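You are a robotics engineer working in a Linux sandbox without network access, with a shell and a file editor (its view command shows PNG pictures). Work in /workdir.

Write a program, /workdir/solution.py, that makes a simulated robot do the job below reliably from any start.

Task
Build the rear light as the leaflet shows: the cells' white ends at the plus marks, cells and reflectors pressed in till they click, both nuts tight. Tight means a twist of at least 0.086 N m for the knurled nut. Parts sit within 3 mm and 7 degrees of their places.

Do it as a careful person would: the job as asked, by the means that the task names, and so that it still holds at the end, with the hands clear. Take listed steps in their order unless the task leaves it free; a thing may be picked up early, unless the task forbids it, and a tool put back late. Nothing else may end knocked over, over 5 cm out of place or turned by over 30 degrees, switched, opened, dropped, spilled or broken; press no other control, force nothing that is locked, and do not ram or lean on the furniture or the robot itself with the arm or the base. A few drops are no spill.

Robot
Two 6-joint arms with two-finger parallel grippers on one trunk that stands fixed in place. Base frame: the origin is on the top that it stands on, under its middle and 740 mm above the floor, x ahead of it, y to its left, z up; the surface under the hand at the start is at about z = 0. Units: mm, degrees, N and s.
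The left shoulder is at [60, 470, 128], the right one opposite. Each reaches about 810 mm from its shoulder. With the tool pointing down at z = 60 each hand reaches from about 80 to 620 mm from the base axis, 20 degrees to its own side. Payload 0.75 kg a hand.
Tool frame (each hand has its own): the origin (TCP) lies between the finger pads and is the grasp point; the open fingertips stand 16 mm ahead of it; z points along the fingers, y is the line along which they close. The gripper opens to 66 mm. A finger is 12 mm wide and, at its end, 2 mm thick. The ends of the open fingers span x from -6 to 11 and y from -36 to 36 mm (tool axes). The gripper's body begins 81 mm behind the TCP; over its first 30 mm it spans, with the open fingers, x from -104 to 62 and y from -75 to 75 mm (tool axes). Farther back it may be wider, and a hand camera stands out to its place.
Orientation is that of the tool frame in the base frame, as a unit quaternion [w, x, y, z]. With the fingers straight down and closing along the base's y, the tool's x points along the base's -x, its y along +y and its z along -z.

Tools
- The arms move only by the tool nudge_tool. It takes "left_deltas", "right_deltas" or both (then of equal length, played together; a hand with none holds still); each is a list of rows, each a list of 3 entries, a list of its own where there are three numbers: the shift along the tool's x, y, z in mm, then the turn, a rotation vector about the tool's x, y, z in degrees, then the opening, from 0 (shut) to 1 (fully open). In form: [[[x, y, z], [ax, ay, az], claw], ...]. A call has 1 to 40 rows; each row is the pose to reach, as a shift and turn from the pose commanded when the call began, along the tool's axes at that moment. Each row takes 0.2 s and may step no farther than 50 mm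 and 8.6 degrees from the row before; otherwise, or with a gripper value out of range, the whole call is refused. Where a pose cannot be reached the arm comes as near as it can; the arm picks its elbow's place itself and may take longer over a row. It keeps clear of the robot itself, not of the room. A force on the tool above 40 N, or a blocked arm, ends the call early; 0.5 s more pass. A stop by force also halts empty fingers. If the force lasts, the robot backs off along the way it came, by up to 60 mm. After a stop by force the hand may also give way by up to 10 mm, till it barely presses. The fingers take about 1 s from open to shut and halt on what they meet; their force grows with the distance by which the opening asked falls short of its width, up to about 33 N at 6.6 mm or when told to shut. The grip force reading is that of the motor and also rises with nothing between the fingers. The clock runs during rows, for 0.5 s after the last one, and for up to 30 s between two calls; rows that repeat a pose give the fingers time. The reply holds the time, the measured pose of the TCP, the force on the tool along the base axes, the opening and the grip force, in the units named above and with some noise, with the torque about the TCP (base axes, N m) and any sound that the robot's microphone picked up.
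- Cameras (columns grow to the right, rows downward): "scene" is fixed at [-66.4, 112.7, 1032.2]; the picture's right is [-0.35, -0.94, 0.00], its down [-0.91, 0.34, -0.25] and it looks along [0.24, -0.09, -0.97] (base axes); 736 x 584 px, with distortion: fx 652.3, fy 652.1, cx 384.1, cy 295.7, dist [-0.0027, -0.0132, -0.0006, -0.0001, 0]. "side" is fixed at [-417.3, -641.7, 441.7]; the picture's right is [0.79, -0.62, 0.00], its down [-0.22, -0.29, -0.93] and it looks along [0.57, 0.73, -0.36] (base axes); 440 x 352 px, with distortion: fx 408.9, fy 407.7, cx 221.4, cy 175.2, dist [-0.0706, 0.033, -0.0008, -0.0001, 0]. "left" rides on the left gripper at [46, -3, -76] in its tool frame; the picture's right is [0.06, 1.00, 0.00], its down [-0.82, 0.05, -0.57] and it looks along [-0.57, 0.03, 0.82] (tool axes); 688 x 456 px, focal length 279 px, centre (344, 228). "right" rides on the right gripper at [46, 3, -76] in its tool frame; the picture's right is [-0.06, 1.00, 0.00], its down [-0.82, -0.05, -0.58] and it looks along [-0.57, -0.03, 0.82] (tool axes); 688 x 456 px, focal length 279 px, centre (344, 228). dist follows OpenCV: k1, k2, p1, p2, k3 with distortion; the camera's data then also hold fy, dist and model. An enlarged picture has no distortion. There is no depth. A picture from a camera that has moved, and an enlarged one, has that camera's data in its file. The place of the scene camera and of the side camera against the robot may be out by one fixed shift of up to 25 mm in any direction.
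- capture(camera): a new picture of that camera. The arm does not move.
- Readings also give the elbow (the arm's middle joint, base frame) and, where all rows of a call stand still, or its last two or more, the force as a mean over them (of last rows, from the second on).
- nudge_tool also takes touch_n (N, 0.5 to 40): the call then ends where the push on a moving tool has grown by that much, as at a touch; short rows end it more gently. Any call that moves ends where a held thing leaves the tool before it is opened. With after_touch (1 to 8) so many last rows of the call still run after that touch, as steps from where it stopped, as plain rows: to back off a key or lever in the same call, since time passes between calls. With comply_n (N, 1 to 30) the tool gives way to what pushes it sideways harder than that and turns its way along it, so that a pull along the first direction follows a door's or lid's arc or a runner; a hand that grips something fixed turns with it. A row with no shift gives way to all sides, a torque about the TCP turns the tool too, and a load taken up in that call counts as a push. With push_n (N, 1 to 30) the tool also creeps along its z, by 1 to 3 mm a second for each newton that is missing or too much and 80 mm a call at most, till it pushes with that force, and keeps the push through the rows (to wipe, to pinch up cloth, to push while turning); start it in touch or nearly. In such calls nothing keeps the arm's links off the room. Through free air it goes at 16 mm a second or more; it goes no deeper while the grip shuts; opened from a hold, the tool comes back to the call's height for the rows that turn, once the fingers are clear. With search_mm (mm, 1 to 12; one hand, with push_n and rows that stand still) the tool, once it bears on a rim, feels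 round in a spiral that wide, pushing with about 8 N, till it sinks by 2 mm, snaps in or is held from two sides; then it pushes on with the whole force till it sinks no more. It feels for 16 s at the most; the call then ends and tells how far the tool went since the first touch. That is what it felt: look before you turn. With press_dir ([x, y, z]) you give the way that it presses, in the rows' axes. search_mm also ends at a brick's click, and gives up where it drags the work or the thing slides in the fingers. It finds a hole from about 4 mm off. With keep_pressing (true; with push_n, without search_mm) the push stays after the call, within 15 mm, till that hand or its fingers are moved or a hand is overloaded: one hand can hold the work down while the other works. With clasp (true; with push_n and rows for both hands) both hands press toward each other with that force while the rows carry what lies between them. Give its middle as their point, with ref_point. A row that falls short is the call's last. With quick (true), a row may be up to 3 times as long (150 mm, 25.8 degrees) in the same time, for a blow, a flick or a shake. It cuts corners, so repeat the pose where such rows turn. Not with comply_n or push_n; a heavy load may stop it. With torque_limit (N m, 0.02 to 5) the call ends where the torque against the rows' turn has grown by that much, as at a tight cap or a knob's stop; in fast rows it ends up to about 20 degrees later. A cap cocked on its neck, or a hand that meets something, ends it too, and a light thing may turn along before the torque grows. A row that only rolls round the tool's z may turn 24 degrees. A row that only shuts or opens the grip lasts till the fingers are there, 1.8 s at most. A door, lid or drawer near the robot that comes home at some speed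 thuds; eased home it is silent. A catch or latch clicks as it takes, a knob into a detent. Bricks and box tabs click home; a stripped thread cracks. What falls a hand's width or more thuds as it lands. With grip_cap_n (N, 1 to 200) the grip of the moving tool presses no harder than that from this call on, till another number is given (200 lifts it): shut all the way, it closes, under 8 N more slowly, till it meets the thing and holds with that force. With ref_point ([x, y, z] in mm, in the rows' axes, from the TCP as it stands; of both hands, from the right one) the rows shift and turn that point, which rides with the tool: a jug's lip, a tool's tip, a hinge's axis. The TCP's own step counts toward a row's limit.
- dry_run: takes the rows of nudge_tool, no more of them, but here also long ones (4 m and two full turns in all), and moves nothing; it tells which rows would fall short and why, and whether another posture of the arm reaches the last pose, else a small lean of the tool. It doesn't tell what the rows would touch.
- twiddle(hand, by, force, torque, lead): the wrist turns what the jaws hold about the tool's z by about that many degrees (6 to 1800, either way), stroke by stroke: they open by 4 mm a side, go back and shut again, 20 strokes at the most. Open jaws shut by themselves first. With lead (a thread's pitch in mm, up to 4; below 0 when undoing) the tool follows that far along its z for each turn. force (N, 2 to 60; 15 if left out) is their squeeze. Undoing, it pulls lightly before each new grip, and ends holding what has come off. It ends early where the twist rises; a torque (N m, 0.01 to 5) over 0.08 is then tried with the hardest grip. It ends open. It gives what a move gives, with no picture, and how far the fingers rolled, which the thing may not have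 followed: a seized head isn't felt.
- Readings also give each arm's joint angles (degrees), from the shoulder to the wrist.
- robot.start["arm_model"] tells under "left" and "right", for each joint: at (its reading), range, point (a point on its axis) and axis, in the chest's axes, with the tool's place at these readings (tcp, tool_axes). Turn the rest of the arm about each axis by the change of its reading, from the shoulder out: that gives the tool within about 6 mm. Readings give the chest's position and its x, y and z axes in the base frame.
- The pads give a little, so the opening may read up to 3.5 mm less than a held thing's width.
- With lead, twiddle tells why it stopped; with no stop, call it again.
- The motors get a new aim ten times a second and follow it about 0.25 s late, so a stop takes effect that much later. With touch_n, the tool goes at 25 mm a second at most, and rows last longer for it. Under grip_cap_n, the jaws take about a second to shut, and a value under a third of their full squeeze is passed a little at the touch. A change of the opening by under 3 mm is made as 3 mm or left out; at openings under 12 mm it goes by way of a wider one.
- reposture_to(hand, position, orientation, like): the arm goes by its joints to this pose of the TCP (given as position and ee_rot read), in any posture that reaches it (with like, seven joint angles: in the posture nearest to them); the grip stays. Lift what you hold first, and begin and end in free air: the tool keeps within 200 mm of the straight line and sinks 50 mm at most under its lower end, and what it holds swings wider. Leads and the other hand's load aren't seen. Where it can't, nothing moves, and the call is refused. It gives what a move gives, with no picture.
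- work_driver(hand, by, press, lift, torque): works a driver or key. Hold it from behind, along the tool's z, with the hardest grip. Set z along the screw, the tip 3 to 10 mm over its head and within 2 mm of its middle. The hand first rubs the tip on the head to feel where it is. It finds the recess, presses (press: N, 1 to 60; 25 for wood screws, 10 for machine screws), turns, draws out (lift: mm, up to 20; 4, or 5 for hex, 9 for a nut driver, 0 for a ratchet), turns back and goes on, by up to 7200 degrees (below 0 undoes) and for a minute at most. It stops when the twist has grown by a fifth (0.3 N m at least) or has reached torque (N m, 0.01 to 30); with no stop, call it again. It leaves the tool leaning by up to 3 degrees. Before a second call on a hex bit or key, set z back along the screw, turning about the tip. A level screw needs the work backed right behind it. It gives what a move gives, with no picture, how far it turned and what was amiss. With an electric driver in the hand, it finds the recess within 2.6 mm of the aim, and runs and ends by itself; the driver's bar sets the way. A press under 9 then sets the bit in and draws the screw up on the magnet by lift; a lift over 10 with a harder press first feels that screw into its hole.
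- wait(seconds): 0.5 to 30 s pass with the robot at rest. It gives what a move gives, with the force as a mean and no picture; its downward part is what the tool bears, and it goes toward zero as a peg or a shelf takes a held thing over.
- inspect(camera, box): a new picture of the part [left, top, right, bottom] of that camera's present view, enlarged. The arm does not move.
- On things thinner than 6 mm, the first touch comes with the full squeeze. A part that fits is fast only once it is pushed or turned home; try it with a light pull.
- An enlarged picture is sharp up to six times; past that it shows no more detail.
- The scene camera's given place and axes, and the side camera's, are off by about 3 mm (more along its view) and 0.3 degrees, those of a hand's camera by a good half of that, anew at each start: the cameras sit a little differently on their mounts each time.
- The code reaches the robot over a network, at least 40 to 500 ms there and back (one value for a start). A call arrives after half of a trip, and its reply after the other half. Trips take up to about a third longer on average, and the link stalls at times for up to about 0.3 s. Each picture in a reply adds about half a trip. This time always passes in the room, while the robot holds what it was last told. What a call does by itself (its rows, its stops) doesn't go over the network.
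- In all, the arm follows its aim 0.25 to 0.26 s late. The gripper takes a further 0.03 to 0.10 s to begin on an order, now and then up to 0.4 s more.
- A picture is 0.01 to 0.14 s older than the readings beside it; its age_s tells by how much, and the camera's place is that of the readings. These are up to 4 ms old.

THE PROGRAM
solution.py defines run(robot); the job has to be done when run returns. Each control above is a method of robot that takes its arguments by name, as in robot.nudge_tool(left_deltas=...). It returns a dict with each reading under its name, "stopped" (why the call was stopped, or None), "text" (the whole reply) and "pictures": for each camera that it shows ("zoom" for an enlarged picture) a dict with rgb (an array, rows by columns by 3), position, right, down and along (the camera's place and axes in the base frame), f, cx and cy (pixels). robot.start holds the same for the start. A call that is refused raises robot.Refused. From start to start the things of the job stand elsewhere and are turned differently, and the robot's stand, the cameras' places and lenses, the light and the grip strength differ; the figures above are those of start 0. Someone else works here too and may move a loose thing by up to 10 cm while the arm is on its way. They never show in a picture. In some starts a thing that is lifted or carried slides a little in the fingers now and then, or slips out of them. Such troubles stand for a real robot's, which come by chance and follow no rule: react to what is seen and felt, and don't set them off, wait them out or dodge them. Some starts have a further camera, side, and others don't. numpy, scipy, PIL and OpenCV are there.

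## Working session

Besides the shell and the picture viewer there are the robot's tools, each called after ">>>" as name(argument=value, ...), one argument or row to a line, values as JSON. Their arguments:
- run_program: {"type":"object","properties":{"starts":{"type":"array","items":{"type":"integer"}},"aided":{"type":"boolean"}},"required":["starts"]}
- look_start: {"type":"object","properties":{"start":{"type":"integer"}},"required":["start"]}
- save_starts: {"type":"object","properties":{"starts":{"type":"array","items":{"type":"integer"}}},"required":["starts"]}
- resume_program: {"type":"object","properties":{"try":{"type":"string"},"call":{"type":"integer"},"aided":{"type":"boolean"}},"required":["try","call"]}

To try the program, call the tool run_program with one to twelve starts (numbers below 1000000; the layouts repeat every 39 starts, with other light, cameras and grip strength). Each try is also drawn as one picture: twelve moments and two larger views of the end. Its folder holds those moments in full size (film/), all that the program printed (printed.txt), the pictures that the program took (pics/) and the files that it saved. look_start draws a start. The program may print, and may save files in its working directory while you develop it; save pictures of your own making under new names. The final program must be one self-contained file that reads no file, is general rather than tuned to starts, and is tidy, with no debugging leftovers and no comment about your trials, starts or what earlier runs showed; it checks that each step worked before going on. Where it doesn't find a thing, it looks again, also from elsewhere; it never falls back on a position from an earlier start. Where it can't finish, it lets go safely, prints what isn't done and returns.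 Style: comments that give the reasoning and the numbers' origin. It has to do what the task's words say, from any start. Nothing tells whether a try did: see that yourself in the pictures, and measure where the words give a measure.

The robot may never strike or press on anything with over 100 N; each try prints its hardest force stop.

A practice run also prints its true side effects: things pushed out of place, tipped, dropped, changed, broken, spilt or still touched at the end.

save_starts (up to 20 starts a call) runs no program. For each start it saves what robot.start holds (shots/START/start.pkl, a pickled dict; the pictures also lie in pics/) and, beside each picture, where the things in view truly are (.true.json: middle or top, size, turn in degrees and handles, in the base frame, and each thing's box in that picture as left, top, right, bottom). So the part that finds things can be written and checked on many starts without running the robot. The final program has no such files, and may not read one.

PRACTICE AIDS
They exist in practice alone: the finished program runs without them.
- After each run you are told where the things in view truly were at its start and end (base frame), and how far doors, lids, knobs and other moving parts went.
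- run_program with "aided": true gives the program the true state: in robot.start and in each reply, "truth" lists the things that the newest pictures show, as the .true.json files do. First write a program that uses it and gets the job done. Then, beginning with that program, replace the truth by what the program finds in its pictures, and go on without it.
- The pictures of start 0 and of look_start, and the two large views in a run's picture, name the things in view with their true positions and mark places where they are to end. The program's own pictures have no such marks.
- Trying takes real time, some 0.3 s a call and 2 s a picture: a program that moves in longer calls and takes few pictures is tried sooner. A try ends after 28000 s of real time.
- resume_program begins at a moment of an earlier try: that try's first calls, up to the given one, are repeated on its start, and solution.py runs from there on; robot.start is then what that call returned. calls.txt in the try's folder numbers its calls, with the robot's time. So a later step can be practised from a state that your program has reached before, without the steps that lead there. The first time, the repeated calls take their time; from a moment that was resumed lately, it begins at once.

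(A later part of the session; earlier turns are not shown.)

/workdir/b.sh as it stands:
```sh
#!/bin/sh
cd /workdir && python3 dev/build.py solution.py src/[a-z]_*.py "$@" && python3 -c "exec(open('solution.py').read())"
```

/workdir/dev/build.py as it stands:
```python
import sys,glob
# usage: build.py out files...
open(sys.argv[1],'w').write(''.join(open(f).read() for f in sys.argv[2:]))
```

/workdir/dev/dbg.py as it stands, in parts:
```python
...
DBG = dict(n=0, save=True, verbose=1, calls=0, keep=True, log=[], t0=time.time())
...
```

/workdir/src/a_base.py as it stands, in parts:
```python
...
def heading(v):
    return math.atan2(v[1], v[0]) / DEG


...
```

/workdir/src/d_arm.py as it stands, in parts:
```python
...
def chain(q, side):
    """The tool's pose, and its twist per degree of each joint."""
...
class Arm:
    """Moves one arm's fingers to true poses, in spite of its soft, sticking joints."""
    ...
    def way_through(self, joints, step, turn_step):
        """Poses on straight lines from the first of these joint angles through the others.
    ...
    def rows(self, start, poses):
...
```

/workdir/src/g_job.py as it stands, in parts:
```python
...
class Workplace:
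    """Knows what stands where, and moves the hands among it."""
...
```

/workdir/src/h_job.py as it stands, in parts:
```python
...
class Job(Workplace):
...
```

>>> run_program(
  starts=[67,69,70,71,73,74,75,77],
  aided=true,
)

```text
start 67: the program ran to its end; ended at 1118 s after 793 calls; force stops 0; side effects: none; picture: runs/045_start67/film.png
truly, at the start (base frame, mm): diode board middle [146.0, 294.0, 7.0], turned 66.0 degrees; mirror cup middle [114.0, 154.0, 5.0], turned -79.0 degrees; light cover middle [206.0, -254.0, 11.0], turned 103.0 degrees; battery cell middle [407.0, 275.0, 7.0], turned 37.0 degrees; prism reflector middle [145.0, -65.0, 5.0], turned 81.0 degrees; knurled nut middle [86.0, 40.0, 6.0], turned -117.0 degrees; battery cell middle [291.0, 190.0, 7.0], turned 0.0 degrees; prism reflector middle [113.0, -216.0, 5.0], turned 22.0 degrees; knurled nut middle [62.0, -124.0, 6.0], turned -66.0 degrees; rear light leaflet middle [482.0, -45.0, 133.0], turned -102.0 degrees
truly, at the end (base frame, mm): diode board middle [210.0, 60.0, 37.0], turned -90.0 degrees; mirror cup middle [210.0, 60.0, 44.0], turned -78.0 degrees; light cover middle [210.0, 60.0, 49.0], turned -89.0 degrees; battery cell middle [210.0, 22.0, 39.0], turned -90.0 degrees; prism reflector middle [210.0, 93.0, 62.0], turned 91.0 degrees; knurled nut middle [210.0, 121.0, 63.0], turned 63.0 degrees; battery cell middle [209.0, 98.0, 39.0], turned -90.0 degrees; prism reflector middle [210.0, 28.0, 62.0], turned -89.0 degrees; knurled nut middle [210.0, -1.0, 63.0], turned 132.0 degrees; carrier clip box middle [610.0, 550.0, 55.0], turned -88.0 degrees; scrap tray middle [165.0, 950.0, 15.0], turned -90.0 degrees; lens wipe box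 middle [610.0, 425.0, 38.0], turned -94.0 degrees
1.9 5.6] open 49.0
      lower d 3.8 push 0: tips [ -65.09 -122.21    4.93] tilt [-1.29 -7.86] yaw 81.6 F [0.8 3.  4.9] open 49.0
   [95] check_hand reflector share 1.00 n 59 strain 0.6 moved [-0.13 -0.17 -0.75  0.86 -0.28 -0.1 ]
   held right [ 3.28 -0.1  20.3 ] lean 8 open 42.0
== put_in right reflector[213.  93.] | call 747 t 1044.5 real 808
   [96] check_hand reflector share 1.00 n 59 strain 0.5 moved [-0.04 -0.02  0.14 -0.16 -0.45 -0.11]
   [97] sight_holder holder share 1.00 n 22 strain 0.4 moved [-0.12  0.09 -0.09 -0.   -0.01 -0.01]
   come_down True calls 9 miss [0.22 0.16 0.17]
   [98] check_hand reflector share 0.93 n 54 strain 0.4 moved [ 0.05 -0.02 -0.18  0.39 -0.25 -0.12]
   [99] check_cover cover share 0.97 n 74 strain 0.7 moved [ 0.15 -0.39 -0.16 -0.03 -0.04  0.03]
      lower d 5.2 push 0: part [-0.1  33.65 58.36] tilt [-0.13  0.12] yaw -179.7 F [ 2.9 11.7 13.4] open 41.7
      lower d 0.0 push 3: part [-0.08 33.53 58.35] tilt [-0.19  0.12] yaw -179.3 F [ 2.9  9.6 12. ] open 41.7
      lower d 0.0 push 6: part [-0.01 33.33 58.27] tilt [-0.38  0.21] yaw -179.2 F [-1.  -3.5  9.8] open 41.7
== make_fast reflector[213.  92.] | call 769 t 1071.0 real 836
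== inspect_seat reflector[213.  92.] | call 769 t 1071.0 real 836
   [100] sight_holder holder share 0.98 n 46 strain 1.0 moved [ 0.25 -0.31 -0.15  0.05  0.    0.03]
   [101] check_place reflector share 0.95 n 84 strain 1.0 moved [-0.31  0.04  0.78  0.39  0.55 -0.91]
   seat [  -0.2    33.52   57.61   -0.15    0.25 -178.47] offset [0.53 0.88 1.14] ([210.0, 93.0, 63.0], 92.0, 0)
== press_home reflector[213.  92.] | call 774 t 1074.2 real 840
   come_down True calls 5 miss [ 0.83 -0.36  0.43]
      lower d 6.0 push 0: tips [ 0.63 29.2  67.56] tilt [-0.21  0.2 ] yaw -68.7 F [ 2.2 -4.8 12.5] open 0.0
      lower d 6.0 push 0: tips [ 0.77 29.06 67.52] tilt [-0.31  0.43] yaw -68.7 F [ 1.2 -1.6 17.1] open 0.0
      lower d 0.0 push 3: tips [ 0.68 29.14 67.7 ] tilt [-0.31  0.43] yaw -68.6 F [-2.9  4.7  8.1] open 0.0
      lower d 0.0 push 6: tips [ 0.61 29.33 67.56] tilt [-0.19  0.14] yaw -68.5 F [-2.5  7.4  9.8] open 0.0
      lower d 0.0 push 9: tips [ 0.51 29.43 67.56] tilt [-0.18  0.12] yaw -68.5 F [ 1.5 -3.7 15.8] open 0.0
      lower d 0.0 push 12: tips [ 0.29 29.41 67.47] tilt [-0.09  0.14] yaw -68.4 F [ 1.2  0.1 19. ] open 0.0
   t 1105.6 call 789 REPLY heard: snap
      lower d 0.0 push 15: tips [ 0.71 29.79 66.92] tilt [-0.16  0.05] yaw -68.4 F [-0.2  2.4 19.5] open 0.0
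END calls 793 real 866

start 69: the program ran to its end; ended at 1473 s after 1003 calls; force stops 0; side effects: none; picture: runs/045_start69/film.png
truly, at the start (base frame, mm): diode board middle [302.0, 326.0, 7.0], turned 123.0 degrees; mirror cup middle [129.0, 175.0, 5.0], turned -3.0 degrees; light cover middle [267.0, -221.0, 11.0], turned 69.0 degrees; battery cell middle [184.0, 165.0, 7.0], turned 144.0 degrees; prism reflector middle [106.0, -235.0, 5.0], turned -64.0 degrees; knurled nut middle [79.0, -175.0, 6.0], turned -25.0 degrees; battery cell middle [301.0, 172.0, 12.0], turned 160.0 degrees; prism reflector middle [23.0, -321.0, 5.0], turned -26.0 degrees; knurled nut middle [122.0, -122.0, 6.0], turned -129.0 degrees; rear light leaflet middle [504.0, 88.0, 133.0], turned -79.0 degrees; lens wipe box middle [610.0, 375.0, 38.0], turned -94.0 degrees
truly, at the end (base frame, mm): diode board middle [210.0, 10.0, 37.0], turned -90.0 degrees; mirror cup middle [211.0, 10.0, 44.0], turned -3.0 degrees; light cover middle [211.0, 11.0, 49.0], turned 90.0 degrees; battery cell middle [210.0, -28.0, 39.0], turned -90.0 degrees; prism reflector middle [211.0, -22.0, 62.0], turned -90.0 degrees; knurled nut middle [210.0, -51.0, 63.0], turned -7.0 degrees; battery cell middle [211.0, 48.0, 39.0], turned -90.0 degrees; prism reflector middle [211.0, 43.0, 62.0], turned -90.0 degrees; knurled nut middle [210.0, 71.0, 63.0], turned -163.0 degrees; carrier clip box middle [610.0, 500.0, 55.0], turned -88.0 degrees
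0.25  0.05]
   held right [ 1.2   0.01 20.22] lean 0 open 41.9
== put_in right reflector[212.  44.] | call 943 t 1377.3 real 1018
   [102] check_hand reflector share 0.95 n 57 strain 2.7 moved [-0.18 -2.55  2.92  2.98 -0.48 -0.25]
   [103] sight_holder holder share 1.00 n 27 strain 0.2 moved [-0.05 -0.05 -0.    0.   -0.01  0.  ]
   come_down True calls 10 miss [0.62 1.98 0.05]
   [104] check_hand reflector share 0.98 n 59 strain 0.2 moved [ 0.01 -0.01  0.19 -0.27  0.1  -0.04]
   [105] check_cover cover share 0.85 n 75 strain 0.6 moved [-0.24 -0.24 -0.14 -0.02  0.02 -0.02]
   come_down True calls 11 miss [0.31 2.18 0.34]
   [106] check_hand reflector share 0.97 n 58 strain 0.1 moved [-0.01  0.01 -0.1   0.11 -0.07  0.01]
   [107] check_cover cover share 0.90 n 79 strain 0.4 moved [ 0.28  0.01  0.04 -0.01  0.   -0.  ]
      lower d 6.0 push 0: part [ 1.03 33.95 57.26] tilt [ 0.15 -0.13] yaw 0.3 F [2.2 3.8 9.1] open 41.9
      lower d 2.0 push 0: part [ 1.05 34.   57.25] tilt [ 0.14 -0.17] yaw 0.3 F [ 1.   3.4 10.5] open 41.9
      lower d 0.0 push 3: part [ 1.05 34.03 57.07] tilt [ 0.11 -0.27] yaw 0.2 F [ 0.3  1.3 10.5] open 41.9
      lower d 0.0 push 6: part [ 1.11 34.   56.99] tilt [-0.02 -0.4 ] yaw 0.2 F [ 3.   8.9 14.8] open 41.9
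== make_fast reflector[212.  44.] | call 980 t 1432.4 real 1069
== inspect_seat reflector[212.  44.] | call 980 t 1432.4 real 1069
   [108] sight_holder holder share 0.94 n 50 strain 0.5 moved [-0.17 -0.1  -0.    0.01 -0.03  0.01]
   [109] check_place reflector share 0.93 n 82 strain 0.8 moved [-0.53  0.53 -0.01 -0.09  0.09 -0.56]
   seat [ 0.97 34.09 57.11  0.08 -0.14  0.64] offset [0.64 0.35 0.57] ([211.0, 43.0, 63.0], -89.0, 0)
== press_home reflector[212.  44.] | call 984 t 1434.5 real 1072
   come_down True calls 6 miss [0.5  0.89 0.56]
      lower d 6.0 push 0: tips [ 2.19 37.7  67.47] tilt [0.25 0.13] yaw 73.0 F [0.2 0.8 8.6] open 0.0
      lower d 6.0 push 0: tips [ 2.07 37.74 67.39] tilt [ 0.29 -0.05] yaw 72.9 F [ 2.9  7.2 15.3] open 0.0
      lower d 0.0 push 3: tips [ 2.07 37.74 67.39] tilt [ 0.29 -0.05] yaw 72.9 F [-0.3  1.1 11.1] open 0.0
      lower d 0.0 push 6: tips [ 2.09 37.71 67.33] tilt [ 0.19 -0.1 ] yaw 73.0 F [ 3.3 12.3 15.7] open 0.0
      lower d 0.0 push 9: tips [ 2.11 37.67 67.32] tilt [ 0.18 -0.11] yaw 73.0 F [-2.2 -6.7 13.3] open 0.0
   t 1459.1 call 999 REPLY heard: snap
      lower d 0.0 push 12: tips [ 2.   37.02 66.48] tilt [0.24 0.1 ] yaw 72.9 F [ 2.3  6.6 20.8] open 0.0
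END calls 1003 real 1097

start 70: the program ran to its end; ended at 2243 s after 6502 calls; force stops 0; side effects: none; picture: runs/045_start70/film.png
truly, at the start (base frame, mm): diode board middle [339.0, -77.0, 7.0], turned -17.0 degrees; mirror cup middle [486.0, 210.0, 5.0], turned 42.0 degrees; light cover middle [336.0, -376.0, 11.0], turned -83.0 degrees; battery cell middle [446.0, 140.0, 7.0], turned -80.0 degrees; prism reflector middle [126.0, -325.0, 5.0], turned 173.0 degrees; knurled nut middle [201.0, -186.0, 6.0], turned -169.0 degrees; battery cell middle [389.0, 39.0, 7.0], turned 5.0 degrees; prism reflector middle [208.0, -444.0, 5.0], turned 10.0 degrees; knurled nut middle [123.0, -213.0, 6.0], turned 48.0 degrees
truly, at the end (base frame, mm): diode board middle [260.0, -39.0, 37.0], turned -90.0 degrees; mirror cup middle [259.0, -39.0, 44.0], turned 43.0 degrees; light cover middle [260.0, -39.0, 49.0], turned 90.0 degrees; battery cell middle [260.0, -2.0, 39.0], turned -90.0 degrees; prism reflector middle [126.0, -325.0, 5.0], turned 173.0 degrees; knurled nut middle [260.0, -101.0, 63.0], turned -172.0 degrees; battery cell middle [260.0, -78.0, 39.0], turned -90.0 degrees; prism reflector middle [260.0, -72.0, 62.0], turned 90.0 degrees; knurled nut middle [260.0, 21.0, 63.0], turned 38.0 degrees
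rain 0.6 moved [ 0.22  0.11  0.45  0.07  0.05 -0.08]
there is no way to take the reflector; trying again
== recover  | call 4946 t 1909.3 real 1642
== step  | call 4949 t 1925.2 real 1644
== take reflector[ 135. -326.] | call 5037 t 1927.1 real 1659
   [140] measure reflector share 0.75 n 75 strain 0.3 moved [-0.35  0.63 -0.01 -0.01 -0.03  0.04]
   [141] measure reflector share 0.97 n 85 strain 0.4 moved [ 0.06 -0.01  0.32  0.04 -0.03  0.12]
   [142] measure reflector share 0.85 n 68 strain 0.8 moved [ 0.49 -0.13  0.58 -0.04  0.03 -0.06]
   [143] measure reflector share 0.93 n 63 strain 0.5 moved [ 0.09  0.16  0.39  0.07  0.05 -0.02]
   [144] measure reflector share 0.75 n 75 strain 0.2 moved [-0.4   0.37  0.11  0.   -0.01  0.03]
   [145] measure reflector share 0.98 n 86 strain 0.6 moved [ 0.04 -0.03  0.48  0.04 -0.03  0.07]
there is no way to take the reflector; trying again
== recover  | call 5448 t 2023.2 real 1743
== step  | call 5451 t 2027.4 real 1745
== take reflector[ 135. -327.] | call 5565 t 2046.5 real 1765
   [146] measure reflector share 0.85 n 68 strain 0.7 moved [ 0.36 -0.05  0.57 -0.04  0.03 -0.1 ]
   [147] measure reflector share 0.93 n 63 strain 0.4 moved [0.19 0.2  0.36 0.07 0.03 0.03]
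   [148] measure reflector share 0.77 n 77 strain 0.2 moved [-0.11  0.48 -0.03  0.01 -0.01 -0.06]
   [149] measure reflector share 0.97 n 85 strain 0.4 moved [ 0.09 -0.06  0.28  0.07 -0.03  0.07]
   [150] measure reflector share 0.86 n 69 strain 0.7 moved [ 0.3  -0.2   0.56 -0.04  0.03 -0.09]
   [151] measure reflector share 0.94 n 64 strain 0.7 moved [0.12 0.05 0.62 0.04 0.04 0.05]
there is no way to take the reflector; trying again
== recover  | call 5994 t 2122.7 real 1852
== step  | call 5997 t 2140.1 real 1854
== take reflector[ 135. -326.] | call 6089 t 2142.0 real 1868
   [152] measure reflector share 0.76 n 76 strain 0.4 moved [-0.28  0.59 -0.27 -0.01 -0.02 -0.02]
   [153] measure reflector share 0.97 n 85 strain 0.1 moved [ 0.11 -0.05 -0.06  0.04 -0.04  0.12]
   [154] measure reflector share 0.85 n 68 strain 0.8 moved [ 0.13 -0.18  0.62 -0.05  0.04 -0.12]
   [155] measure reflector share 0.91 n 62 strain 0.5 moved [0.23 0.28 0.43 0.05 0.06 0.09]
   [156] measure reflector share 0.76 n 76 strain 0.4 moved [-0.54  0.35 -0.24 -0.01 -0.02 -0.09]
   [157] measure reflector share 0.97 n 85 strain 0.2 moved [ 0.12  0.01  0.09  0.07 -0.02  0.11]
giving up: there is no way to take the reflector
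not done: reflector (1 of 2 fitted)
END calls 6502 real 1948

start 71: the program ran to its end; ended at 1349 s after 697 calls; force stops 0; side effects: none; picture: runs/045_start71/film.png
truly, at the start (base frame, mm): diode board middle [199.0, 235.0, 7.0], turned -26.0 degrees; mirror cup middle [304.0, 369.0, 5.0], turned 68.0 degrees; light cover middle [334.0, -319.0, 11.0], turned 121.0 degrees; battery cell middle [192.0, 158.0, 7.0], turned -46.0 degrees; prism reflector middle [55.0, -168.0, 5.0], turned -5.0 degrees; knurled nut middle [174.0, -83.0, 6.0], turned -136.0 degrees; battery cell middle [391.0, 36.0, 7.0], turned -62.0 degrees; prism reflector middle [230.0, -401.0, 5.0], turned -115.0 degrees; knurled nut middle [290.0, -194.0, 6.0], turned -65.0 degrees; rear light leaflet middle [572.0, 61.0, 133.0], turned -99.0 degrees
truly, at the end (base frame, mm): diode board middle [310.0, 11.0, 37.0], turned -90.0 degrees; mirror cup middle [310.0, 11.0, 44.0], turned 67.0 degrees; light cover middle [310.0, 11.0, 49.0], turned -89.0 degrees; battery cell middle [311.0, -28.0, 39.0], turned -90.0 degrees; prism reflector middle [311.0, -22.0, 62.0], turned -89.0 degrees; knurled nut middle [310.0, 71.0, 63.0], turned -165.0 degrees; battery cell middle [310.0, 48.0, 40.0], turned -90.0 degrees; prism reflector middle [310.0, 43.0, 62.0], turned -90.0 degrees; knurled nut middle [310.0, -51.0, 63.0], turned -48.0 degrees; scrap tray middle [265.0, 900.0, 15.0], turned -90.0 degrees; rusty sprocket middle [400.0, 920.0, 6.0], turned -80.0 degrees
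e calls 2 miss [0.47 0.44 0.28]
      lower d 6.0 push 0: tips [ -78.23 -408.62    9.78] tilt [-3.15 -7.23] yaw 65.3 F [0.9 0.4 6.4] open 49.2
      lower d 4.4 push 0: tips [ -78.49 -408.61    4.94] tilt [-3.11 -7.31] yaw 65.4 F [0.3 0.  6.2] open 49.2
   [92] check_hand reflector share 1.00 n 60 strain 0.6 moved [ 0.05  0.3  -0.56  0.97 -0.28  0.16]
   held right [ 3.8   0.05 20.06] lean 8 open 42.6
== put_in right reflector[317.  41.] | call 647 t 1245.6 real 850
   [93] check_hand reflector share 0.88 n 52 strain 0.3 moved [ 0.05  0.18  0.   -1.14  0.22  0.03]
   [94] sight_holder holder share 1.00 n 22 strain 0.4 moved [-0.04  0.1  -0.11  0.   -0.01 -0.  ]
   come_down True calls 12 miss [ 0.61 -0.29  0.04]
   [95] check_hand reflector share 0.97 n 58 strain 0.6 moved [-0.17 -0.19  0.28  0.59 -0.37 -0.14]
   [96] check_cover cover share 0.96 n 72 strain 0.6 moved [ 0.08 -0.26  0.07 -0.02  0.03 -0.03]
      lower d 4.5 push 0: part [ 0.45 34.16 57.62] tilt [-0.02  0.44] yaw -179.6 F [2.  3.7 8.7] open 42.6
      lower d 0.0 push 3: part [ 0.36 34.06 57.53] tilt [-0.    0.47] yaw -179.6 F [-3.7 -5.8  5.8] open 42.6
      lower d 0.0 push 6: part [ 0.31 34.17 57.43] tilt [0.08 0.42] yaw -179.7 F [ 5.4 12.6 15. ] open 42.6
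== make_fast reflector[317.  41.] | call 672 t 1291.2 real 889
== inspect_seat reflector[317.  41.] | call 672 t 1291.2 real 889
   [97] sight_holder holder share 0.94 n 44 strain 0.3 moved [-0.06  0.03 -0.1   0.01 -0.01  0.  ]
   [98] check_place reflector share 0.95 n 84 strain 0.6 moved [-0.2   0.56  0.13  0.13 -0.16  0.03]
   seat [   0.15   34.36   57.5     0.17    0.06 -179.51] offset [0.4  0.76 0.22] ([310.0, 44.0, 63.0], -90.0, 0)
== press_home reflector[317.  41.] | call 677 t 1294.9 real 895
   come_down True calls 7 miss [0.35 0.06 0.44]
      lower d 6.0 push 0: tips [ 2.44 31.13 67.46] tilt [ 0.3  -0.02] yaw -58.5 F [ 2.  -4.4  9.1] open 0.0
      lower d 6.0 push 0: tips [ 2.47 30.88 67.36] tilt [0.2  0.15] yaw -58.4 F [ 1.4 -4.  15.2] open 0.0
      lower d 0.0 push 3: tips [ 2.47 30.89 67.49] tilt [0.19 0.17] yaw -58.4 F [ 1.2 -4.5 11.7] open 0.0
      lower d 0.0 push 6: tips [ 2.37 30.98 67.48] tilt [0.2  0.15] yaw -58.4 F [-1.   2.  10.3] open 0.0
      lower d 0.0 push 9: tips [ 2.37 31.08 67.38] tilt [0.21 0.13] yaw -58.5 F [ 1.  -1.9 14.2] open 0.0
   t 1335.2 call 693 REPLY heard: snap
      lower d 0.0 push 12: tips [ 2.05 31.15 66.27] tilt [0.26 0.23] yaw -58.5 F [-2.1  3.5 15.3] open 0.0
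END calls 697 real 928

start 73: the program ran to its end; ended at 1239 s after 736 calls; force stops 0; side effects: none; picture: runs/045_start73/film.png
truly, at the start (base frame, mm): diode board middle [368.0, 52.0, 7.0], turned -36.0 degrees; mirror cup middle [244.0, 299.0, 5.0], turned 120.0 degrees; light cover middle [301.0, -337.0, 11.0], turned 31.0 degrees; battery cell middle [299.0, 153.0, 7.0], turned 118.0 degrees; prism reflector middle [35.0, -207.0, 5.0], turned -124.0 degrees; knurled nut middle [303.0, -173.0, 6.0], turned -152.0 degrees; battery cell middle [371.0, 127.0, 7.0], turned -26.0 degrees; prism reflector middle [108.0, -329.0, 5.0], turned 27.0 degrees; knurled nut middle [235.0, -215.0, 6.0], turned -158.0 degrees; rear light leaflet middle [523.0, -46.0, 133.0], turned -85.0 degrees
truly, at the end (base frame, mm): diode board middle [210.0, 10.0, 37.0], turned -90.0 degrees; mirror cup middle [210.0, 9.0, 44.0], turned 75.0 degrees; light cover middle [210.0, 10.0, 49.0], turned 91.0 degrees; battery cell middle [211.0, -28.0, 39.0], turned -90.0 degrees; prism reflector middle [211.0, -22.0, 62.0], turned -89.0 degrees; knurled nut middle [210.0, -51.0, 63.0], turned -136.0 degrees; battery cell middle [209.0, 48.0, 39.0], turned -90.0 degrees; prism reflector middle [210.0, 43.0, 62.0], turned -89.0 degrees; knurled nut middle [210.0, 71.0, 63.0], turned 144.0 degrees; carrier clip box middle [610.0, 500.0, 55.0], turned -88.0 degrees
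01 -0.62 -0.12  1.98  0.11  0.07]
   held right [ 1.97  0.05 22.52] lean 24 open 42.2
== put_in right reflector[208.  42.] | call 688 t 1156.3 real 822
   [95] check_hand reflector share 0.94 n 49 strain 1.5 moved [ 0.08  0.37 -1.54 -3.    0.01  0.22]
   [96] sight_holder holder share 0.98 n 111 strain 0.8 moved [-0.01  0.39  0.01 -0.02  0.03  0.01]
   come_down True calls 11 miss [0.6  0.29 0.26]
   [97] check_hand reflector share 0.92 n 48 strain 1.7 moved [-0.37 -0.34  1.51  2.83 -0.44 -0.3 ]
   [98] check_cover cover share 0.86 n 129 strain 1.5 moved [ 0.08  0.2  -0.51 -0.15  0.01  0.01]
      lower d 3.1 push 0: part [ 0.   33.02 57.44] tilt [ 0.18 -3.12] yaw 0.7 F [-0.2 -2.9  8.4] open 41.8
      lower d 1.1 push 0: part [ 0.01 33.04 57.35] tilt [ 0.15 -3.18] yaw 0.7 F [-0.75 -2.56  8.94] open 41.8
      lower d 0.0 push 3: part [-0.03 32.95 57.24] tilt [ 0.12 -3.18] yaw 0.9 F [-1.4 -1.8  7.5] open 41.8
      lower d 0.0 push 6: part [-0.19 32.5  57.41] tilt [-0.08 -3.08] yaw 1.2 F [-2.2 -5.   8.5] open 41.8
== make_fast reflector[208.  41.] | call 713 t 1194.2 real 855
== inspect_seat reflector[208.  41.] | call 713 t 1194.2 real 855
   [99] sight_holder holder share 1.00 n 145 strain 1.2 moved [ 0.1   0.1  -0.47 -0.    0.03 -0.01]
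   [100] check_place reflector share 0.89 n 71 strain 1.1 moved [ 0.63  0.59  0.11  0.83  0.26 -0.53]
   seat [ 0.42 32.59 57.22 -0.2  -0.86  1.15] offset [0.88 0.   1.01] ([210.0, 43.0, 63.0], -89.0, 0)
== press_home reflector[208.  41.] | call 717 t 1197.0 real 858
   come_down True calls 4 miss [0.23 0.37 0.25]
      lower d 6.0 push 0: tips [ 1.72 36.08 67.29] tilt [-0.16 -0.21] yaw 73.6 F [0.8 5.1 9.5] open 0.0
      lower d 6.0 push 0: tips [ 1.74 36.04 67.27] tilt [-0.2  -0.36] yaw 73.6 F [ -4.7 -13.2   7.5] open 0.0
      lower d 0.0 push 3: tips [ 1.7  35.9  67.26] tilt [-0.09  0.03] yaw 73.7 F [ -4.5 -12.2   5.8] open 0.0
      lower d 0.0 push 6: tips [ 1.71 35.92 67.17] tilt [-0.09  0.05] yaw 73.7 F [-0.5 -2.6 10.4] open 0.0
      lower d 0.0 push 9: tips [ 1.7  35.89 67.07] tilt [-0.09  0.04] yaw 73.7 F [ 3.9  9.3 17.5] open 0.0
      lower d 0.0 push 12: tips [ 1.78 35.95 67.05] tilt [-0.02 -0.02] yaw 73.7 F [-0.2  0.9 18.3] open 0.0
      lower d 0.0 push 15: tips [ 1.76 35.81 66.98] tilt [-0.02 -0.02] yaw 73.8 F [ -4.5 -11.4  18.5] open 0.0
   t 1224.4 call 732 REPLY heard: snap
      lower d 0.0 push 18: tips [ 1.27 35.7  66.18] tilt [0.01 0.02] yaw 73.8 F [-3.2 -8.7 21.3] open 0.0
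END calls 736 real 886

start 74: the program ran to its end; ended at 1517 s after 1058 calls; force stops 0; side effects: none; picture: runs/045_start74/film.png
truly, at the start (base frame, mm): diode board middle [401.0, 55.0, 7.0], turned 60.0 degrees; mirror cup middle [215.0, 359.0, 5.0], turned -26.0 degrees; light cover middle [296.0, -146.0, 11.0], turned 23.0 degrees; battery cell middle [417.0, 206.0, 7.0], turned -167.0 degrees; prism reflector middle [27.0, -149.0, 5.0], turned 71.0 degrees; knurled nut middle [167.0, -23.0, 6.0], turned -105.0 degrees; battery cell middle [363.0, 134.0, 7.0], turned -52.0 degrees; prism reflector middle [285.0, -326.0, 5.0], turned -38.0 degrees; knurled nut middle [144.0, -116.0, 6.0], turned 88.0 degrees; rear light leaflet middle [578.0, 120.0, 133.0], turned -93.0 degrees
truly, at the end (base frame, mm): diode board middle [260.0, 59.0, 37.0], turned -89.0 degrees; light cover middle [260.0, 60.0, 49.0], turned 90.0 degrees; battery cell middle [260.0, 98.0, 39.0], turned -90.0 degrees; prism reflector middle [259.0, 92.0, 62.0], turned 91.0 degrees; knurled nut middle [260.0, 121.0, 63.0], turned -116.0 degrees; battery cell middle [260.0, 22.0, 39.0], turned -90.0 degrees; prism reflector middle [260.0, 27.0, 62.0], turned 90.0 degrees; knurled nut middle [260.0, -1.0, 63.0], turned 104.0 degrees; scrap tray middle [215.0, 950.0, 15.0], turned -90.0 degrees; rusty sprocket middle [350.0, 970.0, 6.0], turned -80.0 degrees; carrier clip box middle [660.0, 550.0, 55.0], turned -88.0 degrees
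7 F [-0.7  0.8  5.6] open 49.1
   [92] check_hand reflector share 1.00 n 59 strain 0.7 moved [-0.1   0.34 -0.94  0.87  0.07 -0.05]
   held right [ 5.12 -0.08 20.6 ] lean 16 open 42.8
== put_in right reflector[275.  97.] | call 1011 t 1421.7 real 970
   [93] check_hand reflector share 0.98 n 57 strain 0.4 moved [-0.09  0.01 -0.1  -0.19  0.17  0.1 ]
   [94] sight_holder holder share 1.00 n 22 strain 0.3 moved [-0.01 -0.09  0.07 -0.   -0.    0.  ]
   come_down True calls 8 miss [0.41 0.06 0.23]
   [95] check_hand reflector share 0.97 n 57 strain 0.5 moved [-0.07 -0.02  0.22 -0.36 -0.48 -0.11]
   [96] check_cover cover share 0.97 n 72 strain 0.5 moved [-0.23 -0.18  0.    0.    0.02 -0.05]
      lower d 4.8 push 0: part [-0.46 33.27 57.7 ] tilt [-0.01 -0.5 ] yaw -179.7 F [ 4.7  9.8 11.5] open 42.7
      lower d 0.0 push 3: part [-0.5  32.87 57.74] tilt [-0.38 -0.17] yaw -179.5 F [-2.5 -9.   5.9] open 42.7
      lower d 0.0 push 6: part [-0.48 32.86 57.66] tilt [-0.47 -0.13] yaw -179.5 F [ 2.5  4.3 13.1] open 42.7
== make_fast reflector[275.  97.] | call 1032 t 1458.5 real 1004
== inspect_seat reflector[275.  97.] | call 1032 t 1458.5 real 1004
   [97] sight_holder holder share 0.91 n 42 strain 0.5 moved [ 0.1  -0.17 -0.    0.02  0.    0.02]
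   [98] check_place reflector share 0.93 n 82 strain 0.6 moved [-0.22  0.2   0.37 -0.1   0.18 -0.51]
   seat [  -0.09   33.1    57.35    0.23   -0.06 -179.02] offset [0.42 0.92 0.53] ([260.0, 92.0, 63.0], 91.0, 0)
== press_home reflector[275.  97.] | call 1036 t 1461.5 real 1007
   come_down True calls 5 miss [ 0.93 -0.29  0.67]
      lower d 6.0 push 0: tips [ 2.71 29.08 67.7 ] tilt [0.18 0.49] yaw -59.6 F [0.2 1.  7.5] open 0.0
      lower d 6.0 push 0: tips [ 2.84 28.93 67.56] tilt [0.12 0.61] yaw -59.9 F [ 1.1 -1.1 14.6] open 0.0
      lower d 0.0 push 3: tips [ 2.63 29.05 67.68] tilt [0.11 0.63] yaw -59.5 F [-2.1  3.9  5.3] open 0.0
      lower d 0.0 push 6: tips [ 2.56 29.08 67.66] tilt [0.02 0.58] yaw -59.5 F [ 0.7 -4.3 10.3] open 0.0
      lower d 0.0 push 9: tips [ 2.57 29.28 67.57] tilt [0.06 0.56] yaw -59.6 F [ 2.  -5.1 14.6] open 0.0
      lower d 0.0 push 12: tips [ 2.57 29.38 67.47] tilt [0.07 0.54] yaw -59.6 F [ 3.1 -6.5 18.1] open 0.0
      lower d 0.0 push 15: tips [ 2.48 29.46 67.35] tilt [0.05 0.58] yaw -59.6 F [ 0.8 -1.8 19.9] open 0.0
   t 1501.2 call 1053 REPLY heard: snap
      lower d 0.0 push 18: tips [ 2.36 29.19 66.57] tilt [0.02 0.6 ] yaw -59.6 F [ 4.5 -8.2 23.4] open 0.0
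END calls 1058 real 1041

start 75: the program ran to its end; ended at 1429 s after 1373 calls; force stops 0; side effects: none; picture: runs/045_start75/film.png
truly, at the start (base frame, mm): diode board middle [252.0, 161.0, 7.0], turned 122.0 degrees; mirror cup middle [261.0, 255.0, 5.0], turned -19.0 degrees; light cover middle [325.0, -174.0, 11.0], turned -8.0 degrees; battery cell middle [415.0, 134.0, 7.0], turned 96.0 degrees; prism reflector middle [178.0, -263.0, 5.0], turned 82.0 degrees; knurled nut middle [186.0, -71.0, 6.0], turned 22.0 degrees; battery cell middle [436.0, -32.0, 7.0], turned -51.0 degrees; prism reflector middle [119.0, -326.0, 5.0], turned 158.0 degrees; knurled nut middle [96.0, -106.0, 6.0], turned 131.0 degrees; rear light leaflet middle [606.0, -53.0, 133.0], turned -95.0 degrees
truly, at the end (base frame, mm): diode board middle [310.0, 10.0, 37.0], turned -90.0 degrees; mirror cup middle [310.0, 9.0, 44.0], turned -25.0 degrees; light cover middle [310.0, 10.0, 49.0], turned 90.0 degrees; battery cell middle [311.0, -28.0, 39.0], turned -91.0 degrees; prism reflector middle [310.0, -23.0, 62.0], turned 90.0 degrees; knurled nut middle [310.0, -51.0, 63.0], turned 40.0 degrees; battery cell middle [310.0, 48.0, 39.0], turned -90.0 degrees; prism reflector middle [310.0, 42.0, 62.0], turned -90.0 degrees; knurled nut middle [310.0, 71.0, 63.0], turned 92.0 degrees; scrap tray middle [265.0, 900.0, 15.0], turned -90.0 degrees
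 cover share 0.82 n 87 strain 1.9 moved [ 0.55  0.16 -0.63  0.08  0.08  0.12]
   come_down True calls 19 miss [ 0.34 -1.3   0.17]
   [98] check_hand reflector share 0.86 n 42 strain 0.5 moved [ 0.09  0.29 -0.18 -1.01  0.46  0.01]
   [99] check_cover cover share 0.90 n 81 strain 0.7 moved [-0.35  0.06  0.07  0.01 -0.    0.1 ]
   come_down True calls 16 miss [ 0.31 -0.49  0.06]
   [100] check_hand reflector share 0.95 n 57 strain 1.2 moved [ 0.17  0.67 -0.01 -4.68  0.32  0.21]
   [101] check_cover cover share 0.89 n 79 strain 0.5 moved [0.15 0.14 0.08 0.01 0.04 0.03]
      lower d 4.6 push 0: part [-1.36 32.57 58.7 ] tilt [4.97 0.16] yaw -179.7 F [ 1.2  4.  10.4] open 26.9
      lower d 0.0 push 3: part [-1.44 32.6  58.68] tilt [5.13 0.08] yaw -179.7 F [0.2 0.2 8.7] open 26.9
      lower d 0.0 push 6: part [-1.7  32.21 57.85] tilt [5.37 0.14] yaw -179.8 F [ 3.  10.9 14.9] open 26.9
      lower d 2.6 push 6: part [-1.69 32.26 57.85] tilt [5.32 0.  ] yaw -179.7 F [ 4.3 11.5 17. ] open 26.9
== make_fast reflector[302.  40.] | call 1349 t 1376.5 real 1003
== inspect_seat reflector[302.  40.] | call 1349 t 1376.5 real 1003
   [102] sight_holder holder share 0.81 n 103 strain 0.6 moved [-0.02 -0.01 -0.22  0.04  0.03 -0.02]
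   [103] check_place reflector share 0.94 n 64 strain 0.6 moved [ 0.27  0.16 -0.11 -0.73  0.22  0.04]
   seat [  -0.44   32.28   57.92    0.87    0.32 -179.75] offset [0.33 0.84 0.78] ([310.0, 42.0, 63.0], -90.0, 0)
== press_home reflector[302.  40.] | call 1354 t 1380.1 real 1007
   come_down True calls 3 miss [ 0.93 -0.29  0.15]
      lower d 6.0 push 0: tips [ 0.91 29.26 67.84] tilt [ 0.07 -0.14] yaw -61.2 F [ 0.4 -0.8  6. ] open 0.0
      lower d 6.0 push 0: tips [ 1.13 28.71 67.63] tilt [-0.04  0.06] yaw -61.2 F [ 2.3 -3.8 12.8] open 0.0
      lower d 0.0 push 3: tips [ 1.02 28.82 67.72] tilt [-0.05  0.07] yaw -61.2 F [-1.3  2.9  6.4] open 0.0
      lower d 0.0 push 6: tips [ 0.92 28.83 67.62] tilt [-0.04  0.05] yaw -61.2 F [ 1.3 -4.2 11.1] open 0.0
      lower d 0.0 push 9: tips [ 0.8  28.97 67.54] tilt [ 0.   -0.01] yaw -61.2 F [ 2.1 -3.7 14.4] open 0.0
      lower d 0.0 push 12: tips [ 0.75 29.09 67.45] tilt [-0.06 -0.08] yaw -61.2 F [ 0.1  0.9 15.9] open 0.0
      lower d 0.0 push 15: tips [ 0.75 29.07 67.33] tilt [-0.08 -0.03] yaw -61.2 F [ 2.7 -2.2 20.2] open 0.0
   t 1415.5 call 1369 REPLY heard: snap
      lower d 0.0 push 18: tips [ 0.93 29.26 66.25] tilt [-0.08 -0.12] yaw -61.2 F [ 1.6 -4.1 23.4] open 0.0
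END calls 1373 real 1039

start 77: the program ran to its end; ended at 1164 s after 667 calls; force stops 0; side effects: none; picture: runs/045_start77/film.png
truly, at the start (base frame, mm): diode board middle [407.0, -35.0, 7.0], turned 58.0 degrees; mirror cup middle [184.0, 324.0, 5.0], turned -180.0 degrees; light cover middle [336.0, -189.0, 11.0], turned -94.0 degrees; battery cell middle [444.0, 315.0, 7.0], turned 110.0 degrees; prism reflector middle [408.0, -354.0, 5.0], turned -139.0 degrees; knurled nut middle [238.0, -143.0, 6.0], turned -166.0 degrees; battery cell middle [363.0, 188.0, 13.0], turned 145.0 degrees; prism reflector middle [268.0, -444.0, 5.0], turned 127.0 degrees; knurled nut middle [272.0, -284.0, 6.0], turned 122.0 degrees; rear light leaflet middle [579.0, -30.0, 133.0], turned -89.0 degrees
truly, at the end (base frame, mm): diode board middle [310.0, 9.0, 37.0], turned -90.0 degrees; mirror cup middle [310.0, 9.0, 44.0], turned -180.0 degrees; light cover middle [309.0, 9.0, 49.0], turned -90.0 degrees; battery cell middle [310.0, -28.0, 39.0], turned -90.0 degrees; prism reflector middle [309.0, -23.0, 62.0], turned -90.0 degrees; knurled nut middle [310.0, -51.0, 63.0], turned 78.0 degrees; battery cell middle [310.0, 48.0, 39.0], turned -90.0 degrees; prism reflector middle [309.0, 42.0, 62.0], turned -90.0 degrees; knurled nut middle [310.0, 71.0, 63.0], turned 112.0 degrees
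6.8] open 49.3
      lower d 3.7 push 0: tips [ -39.08 -457.92    4.66] tilt [-4.86  6.45] yaw -52.9 F [1.  0.4 6.5] open 49.3
   [92] check_hand reflector share 1.00 n 59 strain 0.8 moved [ 0.02 -0.05 -0.97  1.56  0.41  0.1 ]
   held right [ 4.15  0.05 19.02] lean 8 open 42.8
== put_in right reflector[317.  41.] | call 618 t 1076.4 real 770
   [93] check_hand reflector share 0.95 n 56 strain 0.5 moved [-0.09  0.16 -0.24 -0.73 -0.39 -0.04]
   [94] sight_holder holder share 1.00 n 22 strain 0.6 moved [ 0.23  0.09 -0.12  0.    0.01  0.02]
   come_down True calls 5 miss [ 0.25 -1.45  0.23]
   [95] check_hand reflector share 0.97 n 58 strain 1.0 moved [-0.16 -0.02  0.16  0.   -0.92 -0.26]
   [96] check_cover cover share 0.94 n 76 strain 0.4 moved [ 0.04 -0.07 -0.21 -0.02  0.01 -0.01]
      lower d 3.4 push 0: part [-0.09 33.   58.71] tilt [-0.61 -0.07] yaw 179.4 F [-1.6 -5.4  7.7] open 42.8
      lower d 0.0 push 3: part [-0.11 32.95 58.72] tilt [-0.61 -0.05] yaw 179.5 F [-0.5 -2.2  7.8] open 42.8
      lower d 0.0 push 6: part [-0.21 32.74 58.52] tilt [-0.59  0.05] yaw 179.7 F [ -5.6 -11.3   7.7] open 42.8
== make_fast reflector[317.  41.] | call 636 t 1103.9 real 796
== inspect_seat reflector[317.  41.] | call 636 t 1103.9 real 796
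   [97] sight_holder holder share 0.98 n 48 strain 0.5 moved [-0.06 -0.08 -0.17  0.02 -0.02  0.01]
   [98] check_place reflector share 0.95 n 84 strain 1.0 moved [-0.45 -0.45  0.98 -0.08  0.14 -0.17]
   seat [  -0.35   32.8    57.39    0.1    -0.18 -179.77] offset [0.45 0.48 0.23] ([310.0, 42.0, 63.0], -90.0, 0)
== press_home reflector[317.  41.] | call 641 t 1106.9 real 799
   come_down True calls 12 miss [ 0.04 -0.6   0.17]
      lower d 6.0 push 0: tips [ 1.61 29.31 67.69] tilt [-0.26  0.19] yaw -59.1 F [ 4.1 -5.9 12.8] open 0.0
      lower d 6.0 push 0: tips [ 1.64 29.09 67.67] tilt [-0.3   0.44] yaw -59.1 F [ 2.8 -4.7 16.2] open 0.0
      lower d 0.0 push 3: tips [ 1.53 29.21 67.66] tilt [-0.3   0.44] yaw -59.1 F [ 3.8 -5.6 12.5] open 0.0
      lower d 0.0 push 6: tips [ 1.46 29.33 67.69] tilt [-0.37  0.39] yaw -59.1 F [ 1.6 -1.2 13.2] open 0.0
      lower d 0.0 push 9: tips [ 1.44 29.32 67.6 ] tilt [-0.39  0.37] yaw -59.2 F [ 0.5 -2.  16.2] open 0.0
      lower d 0.0 push 12: tips [ 1.29 29.43 67.57] tilt [-0.28  0.34] yaw -59.1 F [-2.6  4.3 16.5] open 0.0
   t 1150.2 call 663 REPLY heard: snap
      lower d 0.0 push 15: tips [ 1.39 29.57 66.66] tilt [-0.21  0.27] yaw -59.1 F [-0.6  2.9 17.5] open 0.0
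END calls 667 real 830
```

```bash
cd /workdir; cat dev/sum.sh; dev/sum.sh 045_start67 045_start69 045_start71 045_start73 045_start74 045_start75 045_start77 | cut -c1-200; grep -n "== take reflector" -B3 -A9 runs/045_start70/printed.txt | sed -n 14,60p | cut -c1-200; ls runs/045_start70/state* | tail -14 | head -5
```

```text
#!/bin/sh
# the unusual lines of a run
for d in "$@"; do echo "#### $d"; grep -n "trying again\|giving up\|not done\|REPLY\|== survey\|== sweep\|== set_aside\|come_down False\|Traceback\|Error\|^END" runs/$d/printed.txt | grep -v "heard: snap$\|torque grew" | cut -c1-190; done
#### 045_start67
1:== survey  | call 6 t 15.8 real 10
128:the cover is not where it was seen; trying again
131:== survey  | call 247 t 356.0 real 288
335:END calls 793 real 866
#### 045_start69
1:== survey  | call 6 t 16.7 real 11
276:the reflector is not where it was seen; trying again
279:== survey  | call 670 t 1135.5 real 827
325:== set_aside right | call 917 t 1338.7 real 992
364:END calls 1003 real 1097
#### 045_start71
1:== survey  | call 6 t 18.6 real 13
327:END calls 697 real 928
#### 045_start73
1:== survey  | call 6 t 15.7 real 12
330:END calls 736 real 886
#### 045_start74
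1:== survey  | call 6 t 17.9 real 12
327:END calls 1058 real 1041
#### 045_start75
1:== survey  | call 6 t 16.9 real 11
48:   come_down False calls 28 miss [0.99 2.98 0.54]
343:END calls 1373 real 1039
#### 045_start77
1:== survey  | call 6 t 16.7 real 13
318:END calls 667 real 830
--
297-   t 1073.4 call 804 REPLY heard: snap
298-      lower d 0.0 push 12: tips [  2.3  -27.65  65.98] tilt [-0.21 -0.22] yaw 62.1 F [ 3.6  5.5 20.2] open 0.0
299-== step  | call 806 t 1077.0 real 806
300:== take reflector[ 136. -326.] | call 894 t 1079.3 real 820
301-   [92] measure reflector share 0.78 n 78 strain 0.7 moved [-0.24 -0.04  0.61 -0.01  0.01 -0.  ]
302-   [93] measure reflector share 0.94 n 83 strain 1.4 moved [ 0.11 -0.22  1.26 -0.02 -0.01  0.06]
303-   [94] measure reflector share 1.00 n 100 strain 0.8 moved [ 0.25 -0.26  1.06  0.02  0.13 -0.02]
304-   [95] measure reflector share 0.95 n 84 strain 1.1 moved [ 0.21 -0.51  0.87  0.19  0.03  0.21]
305-   [96] measure reflector share 1.00 n 80 strain 0.9 moved [-0.53  0.51  0.93 -0.01  0.03 -0.07]
306-   [97] measure reflector share 0.88 n 70 strain 0.6 moved [-0.06 -0.    0.59  0.02  0.03  0.03]
307-there is no way to take the reflector; trying again
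308-== recover  | call 1298 t 1162.7 real 904
309-== step  | call 1301 t 1178.7 real 906
310:== take reflector[ 135. -326.] | call 1398 t 1180.6 real 921
311-   [98] measure reflector share 0.78 n 78 strain 0.4 moved [-0.76  0.95  0.12  0.01 -0.    0.05]
312-   [99] measure reflector share 0.97 n 85 strain 0.7 moved [ 0.09 -0.2   0.57  0.02 -0.01  0.08]
313-   [100] measure reflector share 0.85 n 68 strain 0.9 moved [ 0.54 -0.37  0.67 -0.06  0.01 -0.02]
314-   [101] measure reflector share 0.94 n 64 strain 0.6 moved [ 0.11  0.24  0.59  0.03  0.03 -0.08]
315-   [102] measure reflector share 0.75 n 75 strain 0.3 moved [-0.11  0.7   0.17 -0.01 -0.02  0.  ]
316-   [103] measure reflector share 0.95 n 84 strain 0.8 moved [ 0.09 -0.16  0.67  0.01 -0.05  0.11]
317-there is no way to take the reflector; trying again
318-== recover  | call 1816 t 1277.8 real 1006
319-== step  | call 1819 t 1282.0 real 1008
320:== take reflector[ 135. -326.] | call 1929 t 1283.9 real 1026
321-   [104] measure reflector share 0.98 n 98 strain 0.5 moved [ 0.36  0.21  1.04 -0.08  0.14  0.01]
322-   [105] measure reflector share 0.95 n 84 strain 0.6 moved [ 0.11 -0.1   0.46  0.13  0.05  0.22]
323-   [106] measure reflector share 1.00 n 80 strain 0.6 moved [-1.03  0.61  0.57  0.    0.01  0.02]
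324-   [107] measure reflector share 0.89 n 71 strain 0.3 moved [ 0.02  0.    0.24  0.03  0.05 -0.02]
325-   [108] measure reflector share 0.78 n 78 strain 0.2 moved [-0.33  0.48  0.1   0.01 -0.01  0.06]
326-   [109] measure reflector share 0.95 n 84 strain 0.6 moved [ 0.09 -0.06  0.5   0.03 -0.02  0.03]
327-there is no way to take the reflector; trying again
328-== recover  | call 2366 t 1388.7 real 1125
329-== step  | call 2369 t 1393.0 real 1127
330:== take reflector[ 135. -326.] | call 2483 t 1412.0 real 1149
331-   [110] measure reflector share 0.84 n 67 strain 0.8 moved [ 0.73 -0.01  0.65 -0.04 -0.    0.06]
332-   [111] measure reflector share 0.93 n 63 strain 0.7 moved [ 0.13  0.06  0.6   0.03  0.04 -0.1 ]
333-   [112] measure reflector share 0.76 n 76 strain 0.3 moved [-0.47  0.91  0.05 -0.   -0.01 -0.05]
334-   [113] measure reflector share 0.97 n 85 strain 0.6 moved [ 0.08 -0.17  0.49  0.03 -0.06  0.09]
335-   [114] measure reflector share 0.85 n 68 strain 0.7 moved [ 0.58 -0.38  0.52 -0.04  0.01 -0.03]
336-   [115] measure reflector share 0.93 n 63 strain 0.6 moved [ 0.05  0.12  0.5   0.05  0.04 -0.04]
337-there is no way to take the reflector; trying again
338-== recover  | call 2894 t 1487.6 real 1232
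339-== step  | call 2897 t 1503.3 real 1233
340:== take reflector[ 135. -326.] | call 2985 t 1505.2 real 1248
341-   [116] measure reflector share 0.77 n 77 strain 0.4 moved [-0.04  0.77 -0.17  0.   -0.02 -0.01]
342-   [117] measure reflector share 0.97 n 85 strain 0.3 moved [ 0.01 -0.08  0.27  0.03 -0.03  0.1 ]
runs/045_start70/state0559.pkl
runs/045_start70/state0764.pkl
runs/045_start70/state0789.pkl
runs/045_start70/state0806.pkl
runs/045_start70/state1301.pkl
```

```bash
cd /workdir; cat > dev/res.py <<'EOF'
DBG["resume"] = "/workdir/runs/045_start70/state0806.pkl"
DBG["verbose"] = 1
_al = Workplace.allowed
def allowed(self, arm, T, opening):
    ok = _al(self, arm, T, opening)
    print("ASK", ok, opening, arm.opening, "yaw %.0f" % heading(T[:3, 0]), "z", T[:3, 2], T[:3, 3], DBG.get("drytext", "")[:130].replace("right hand would fall short", ""))
    return ok
Workplace.allowed = allowed
def allows(self, *poses):
    way = self.way_through([self.command, *map(self.calibration.joints, poses)], 150, 30)[-40:]
    reply = self.robot.dry_run(**self.rows(chain(self.command, self.side)[0], way))
    DBG["drytext"] = f"n={len(way)} " + reply["text"]
    short = reply.get(self.name + " hand would fall short", "").split("(")[0]
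    return str(len(way)) not in re.findall(r"\d+", short)
Arm.allows = allows
def recover(self): raise SystemExit
Job.recover = recover
EOF
./b.sh dev/dbg.py dev/res.py; sed -n 800,812p runs/045_start70/calls.txt
```

```text
800 1069.3 s nudge_tool
801 1070.3 s nudge_tool
802 1071.3 s nudge_tool
803 1072.4 s nudge_tool
804 1073.4 s nudge_tool
805 1075.0 s nudge_tool
806 1077.0 s nudge_tool
807 1077.9 s nudge_tool
808 1079.3 s nudge_tool
809 1079.5 s dry_run
810 1079.6 s dry_run
811 1079.7 s dry_run
812 1079.8 s dry_run
```

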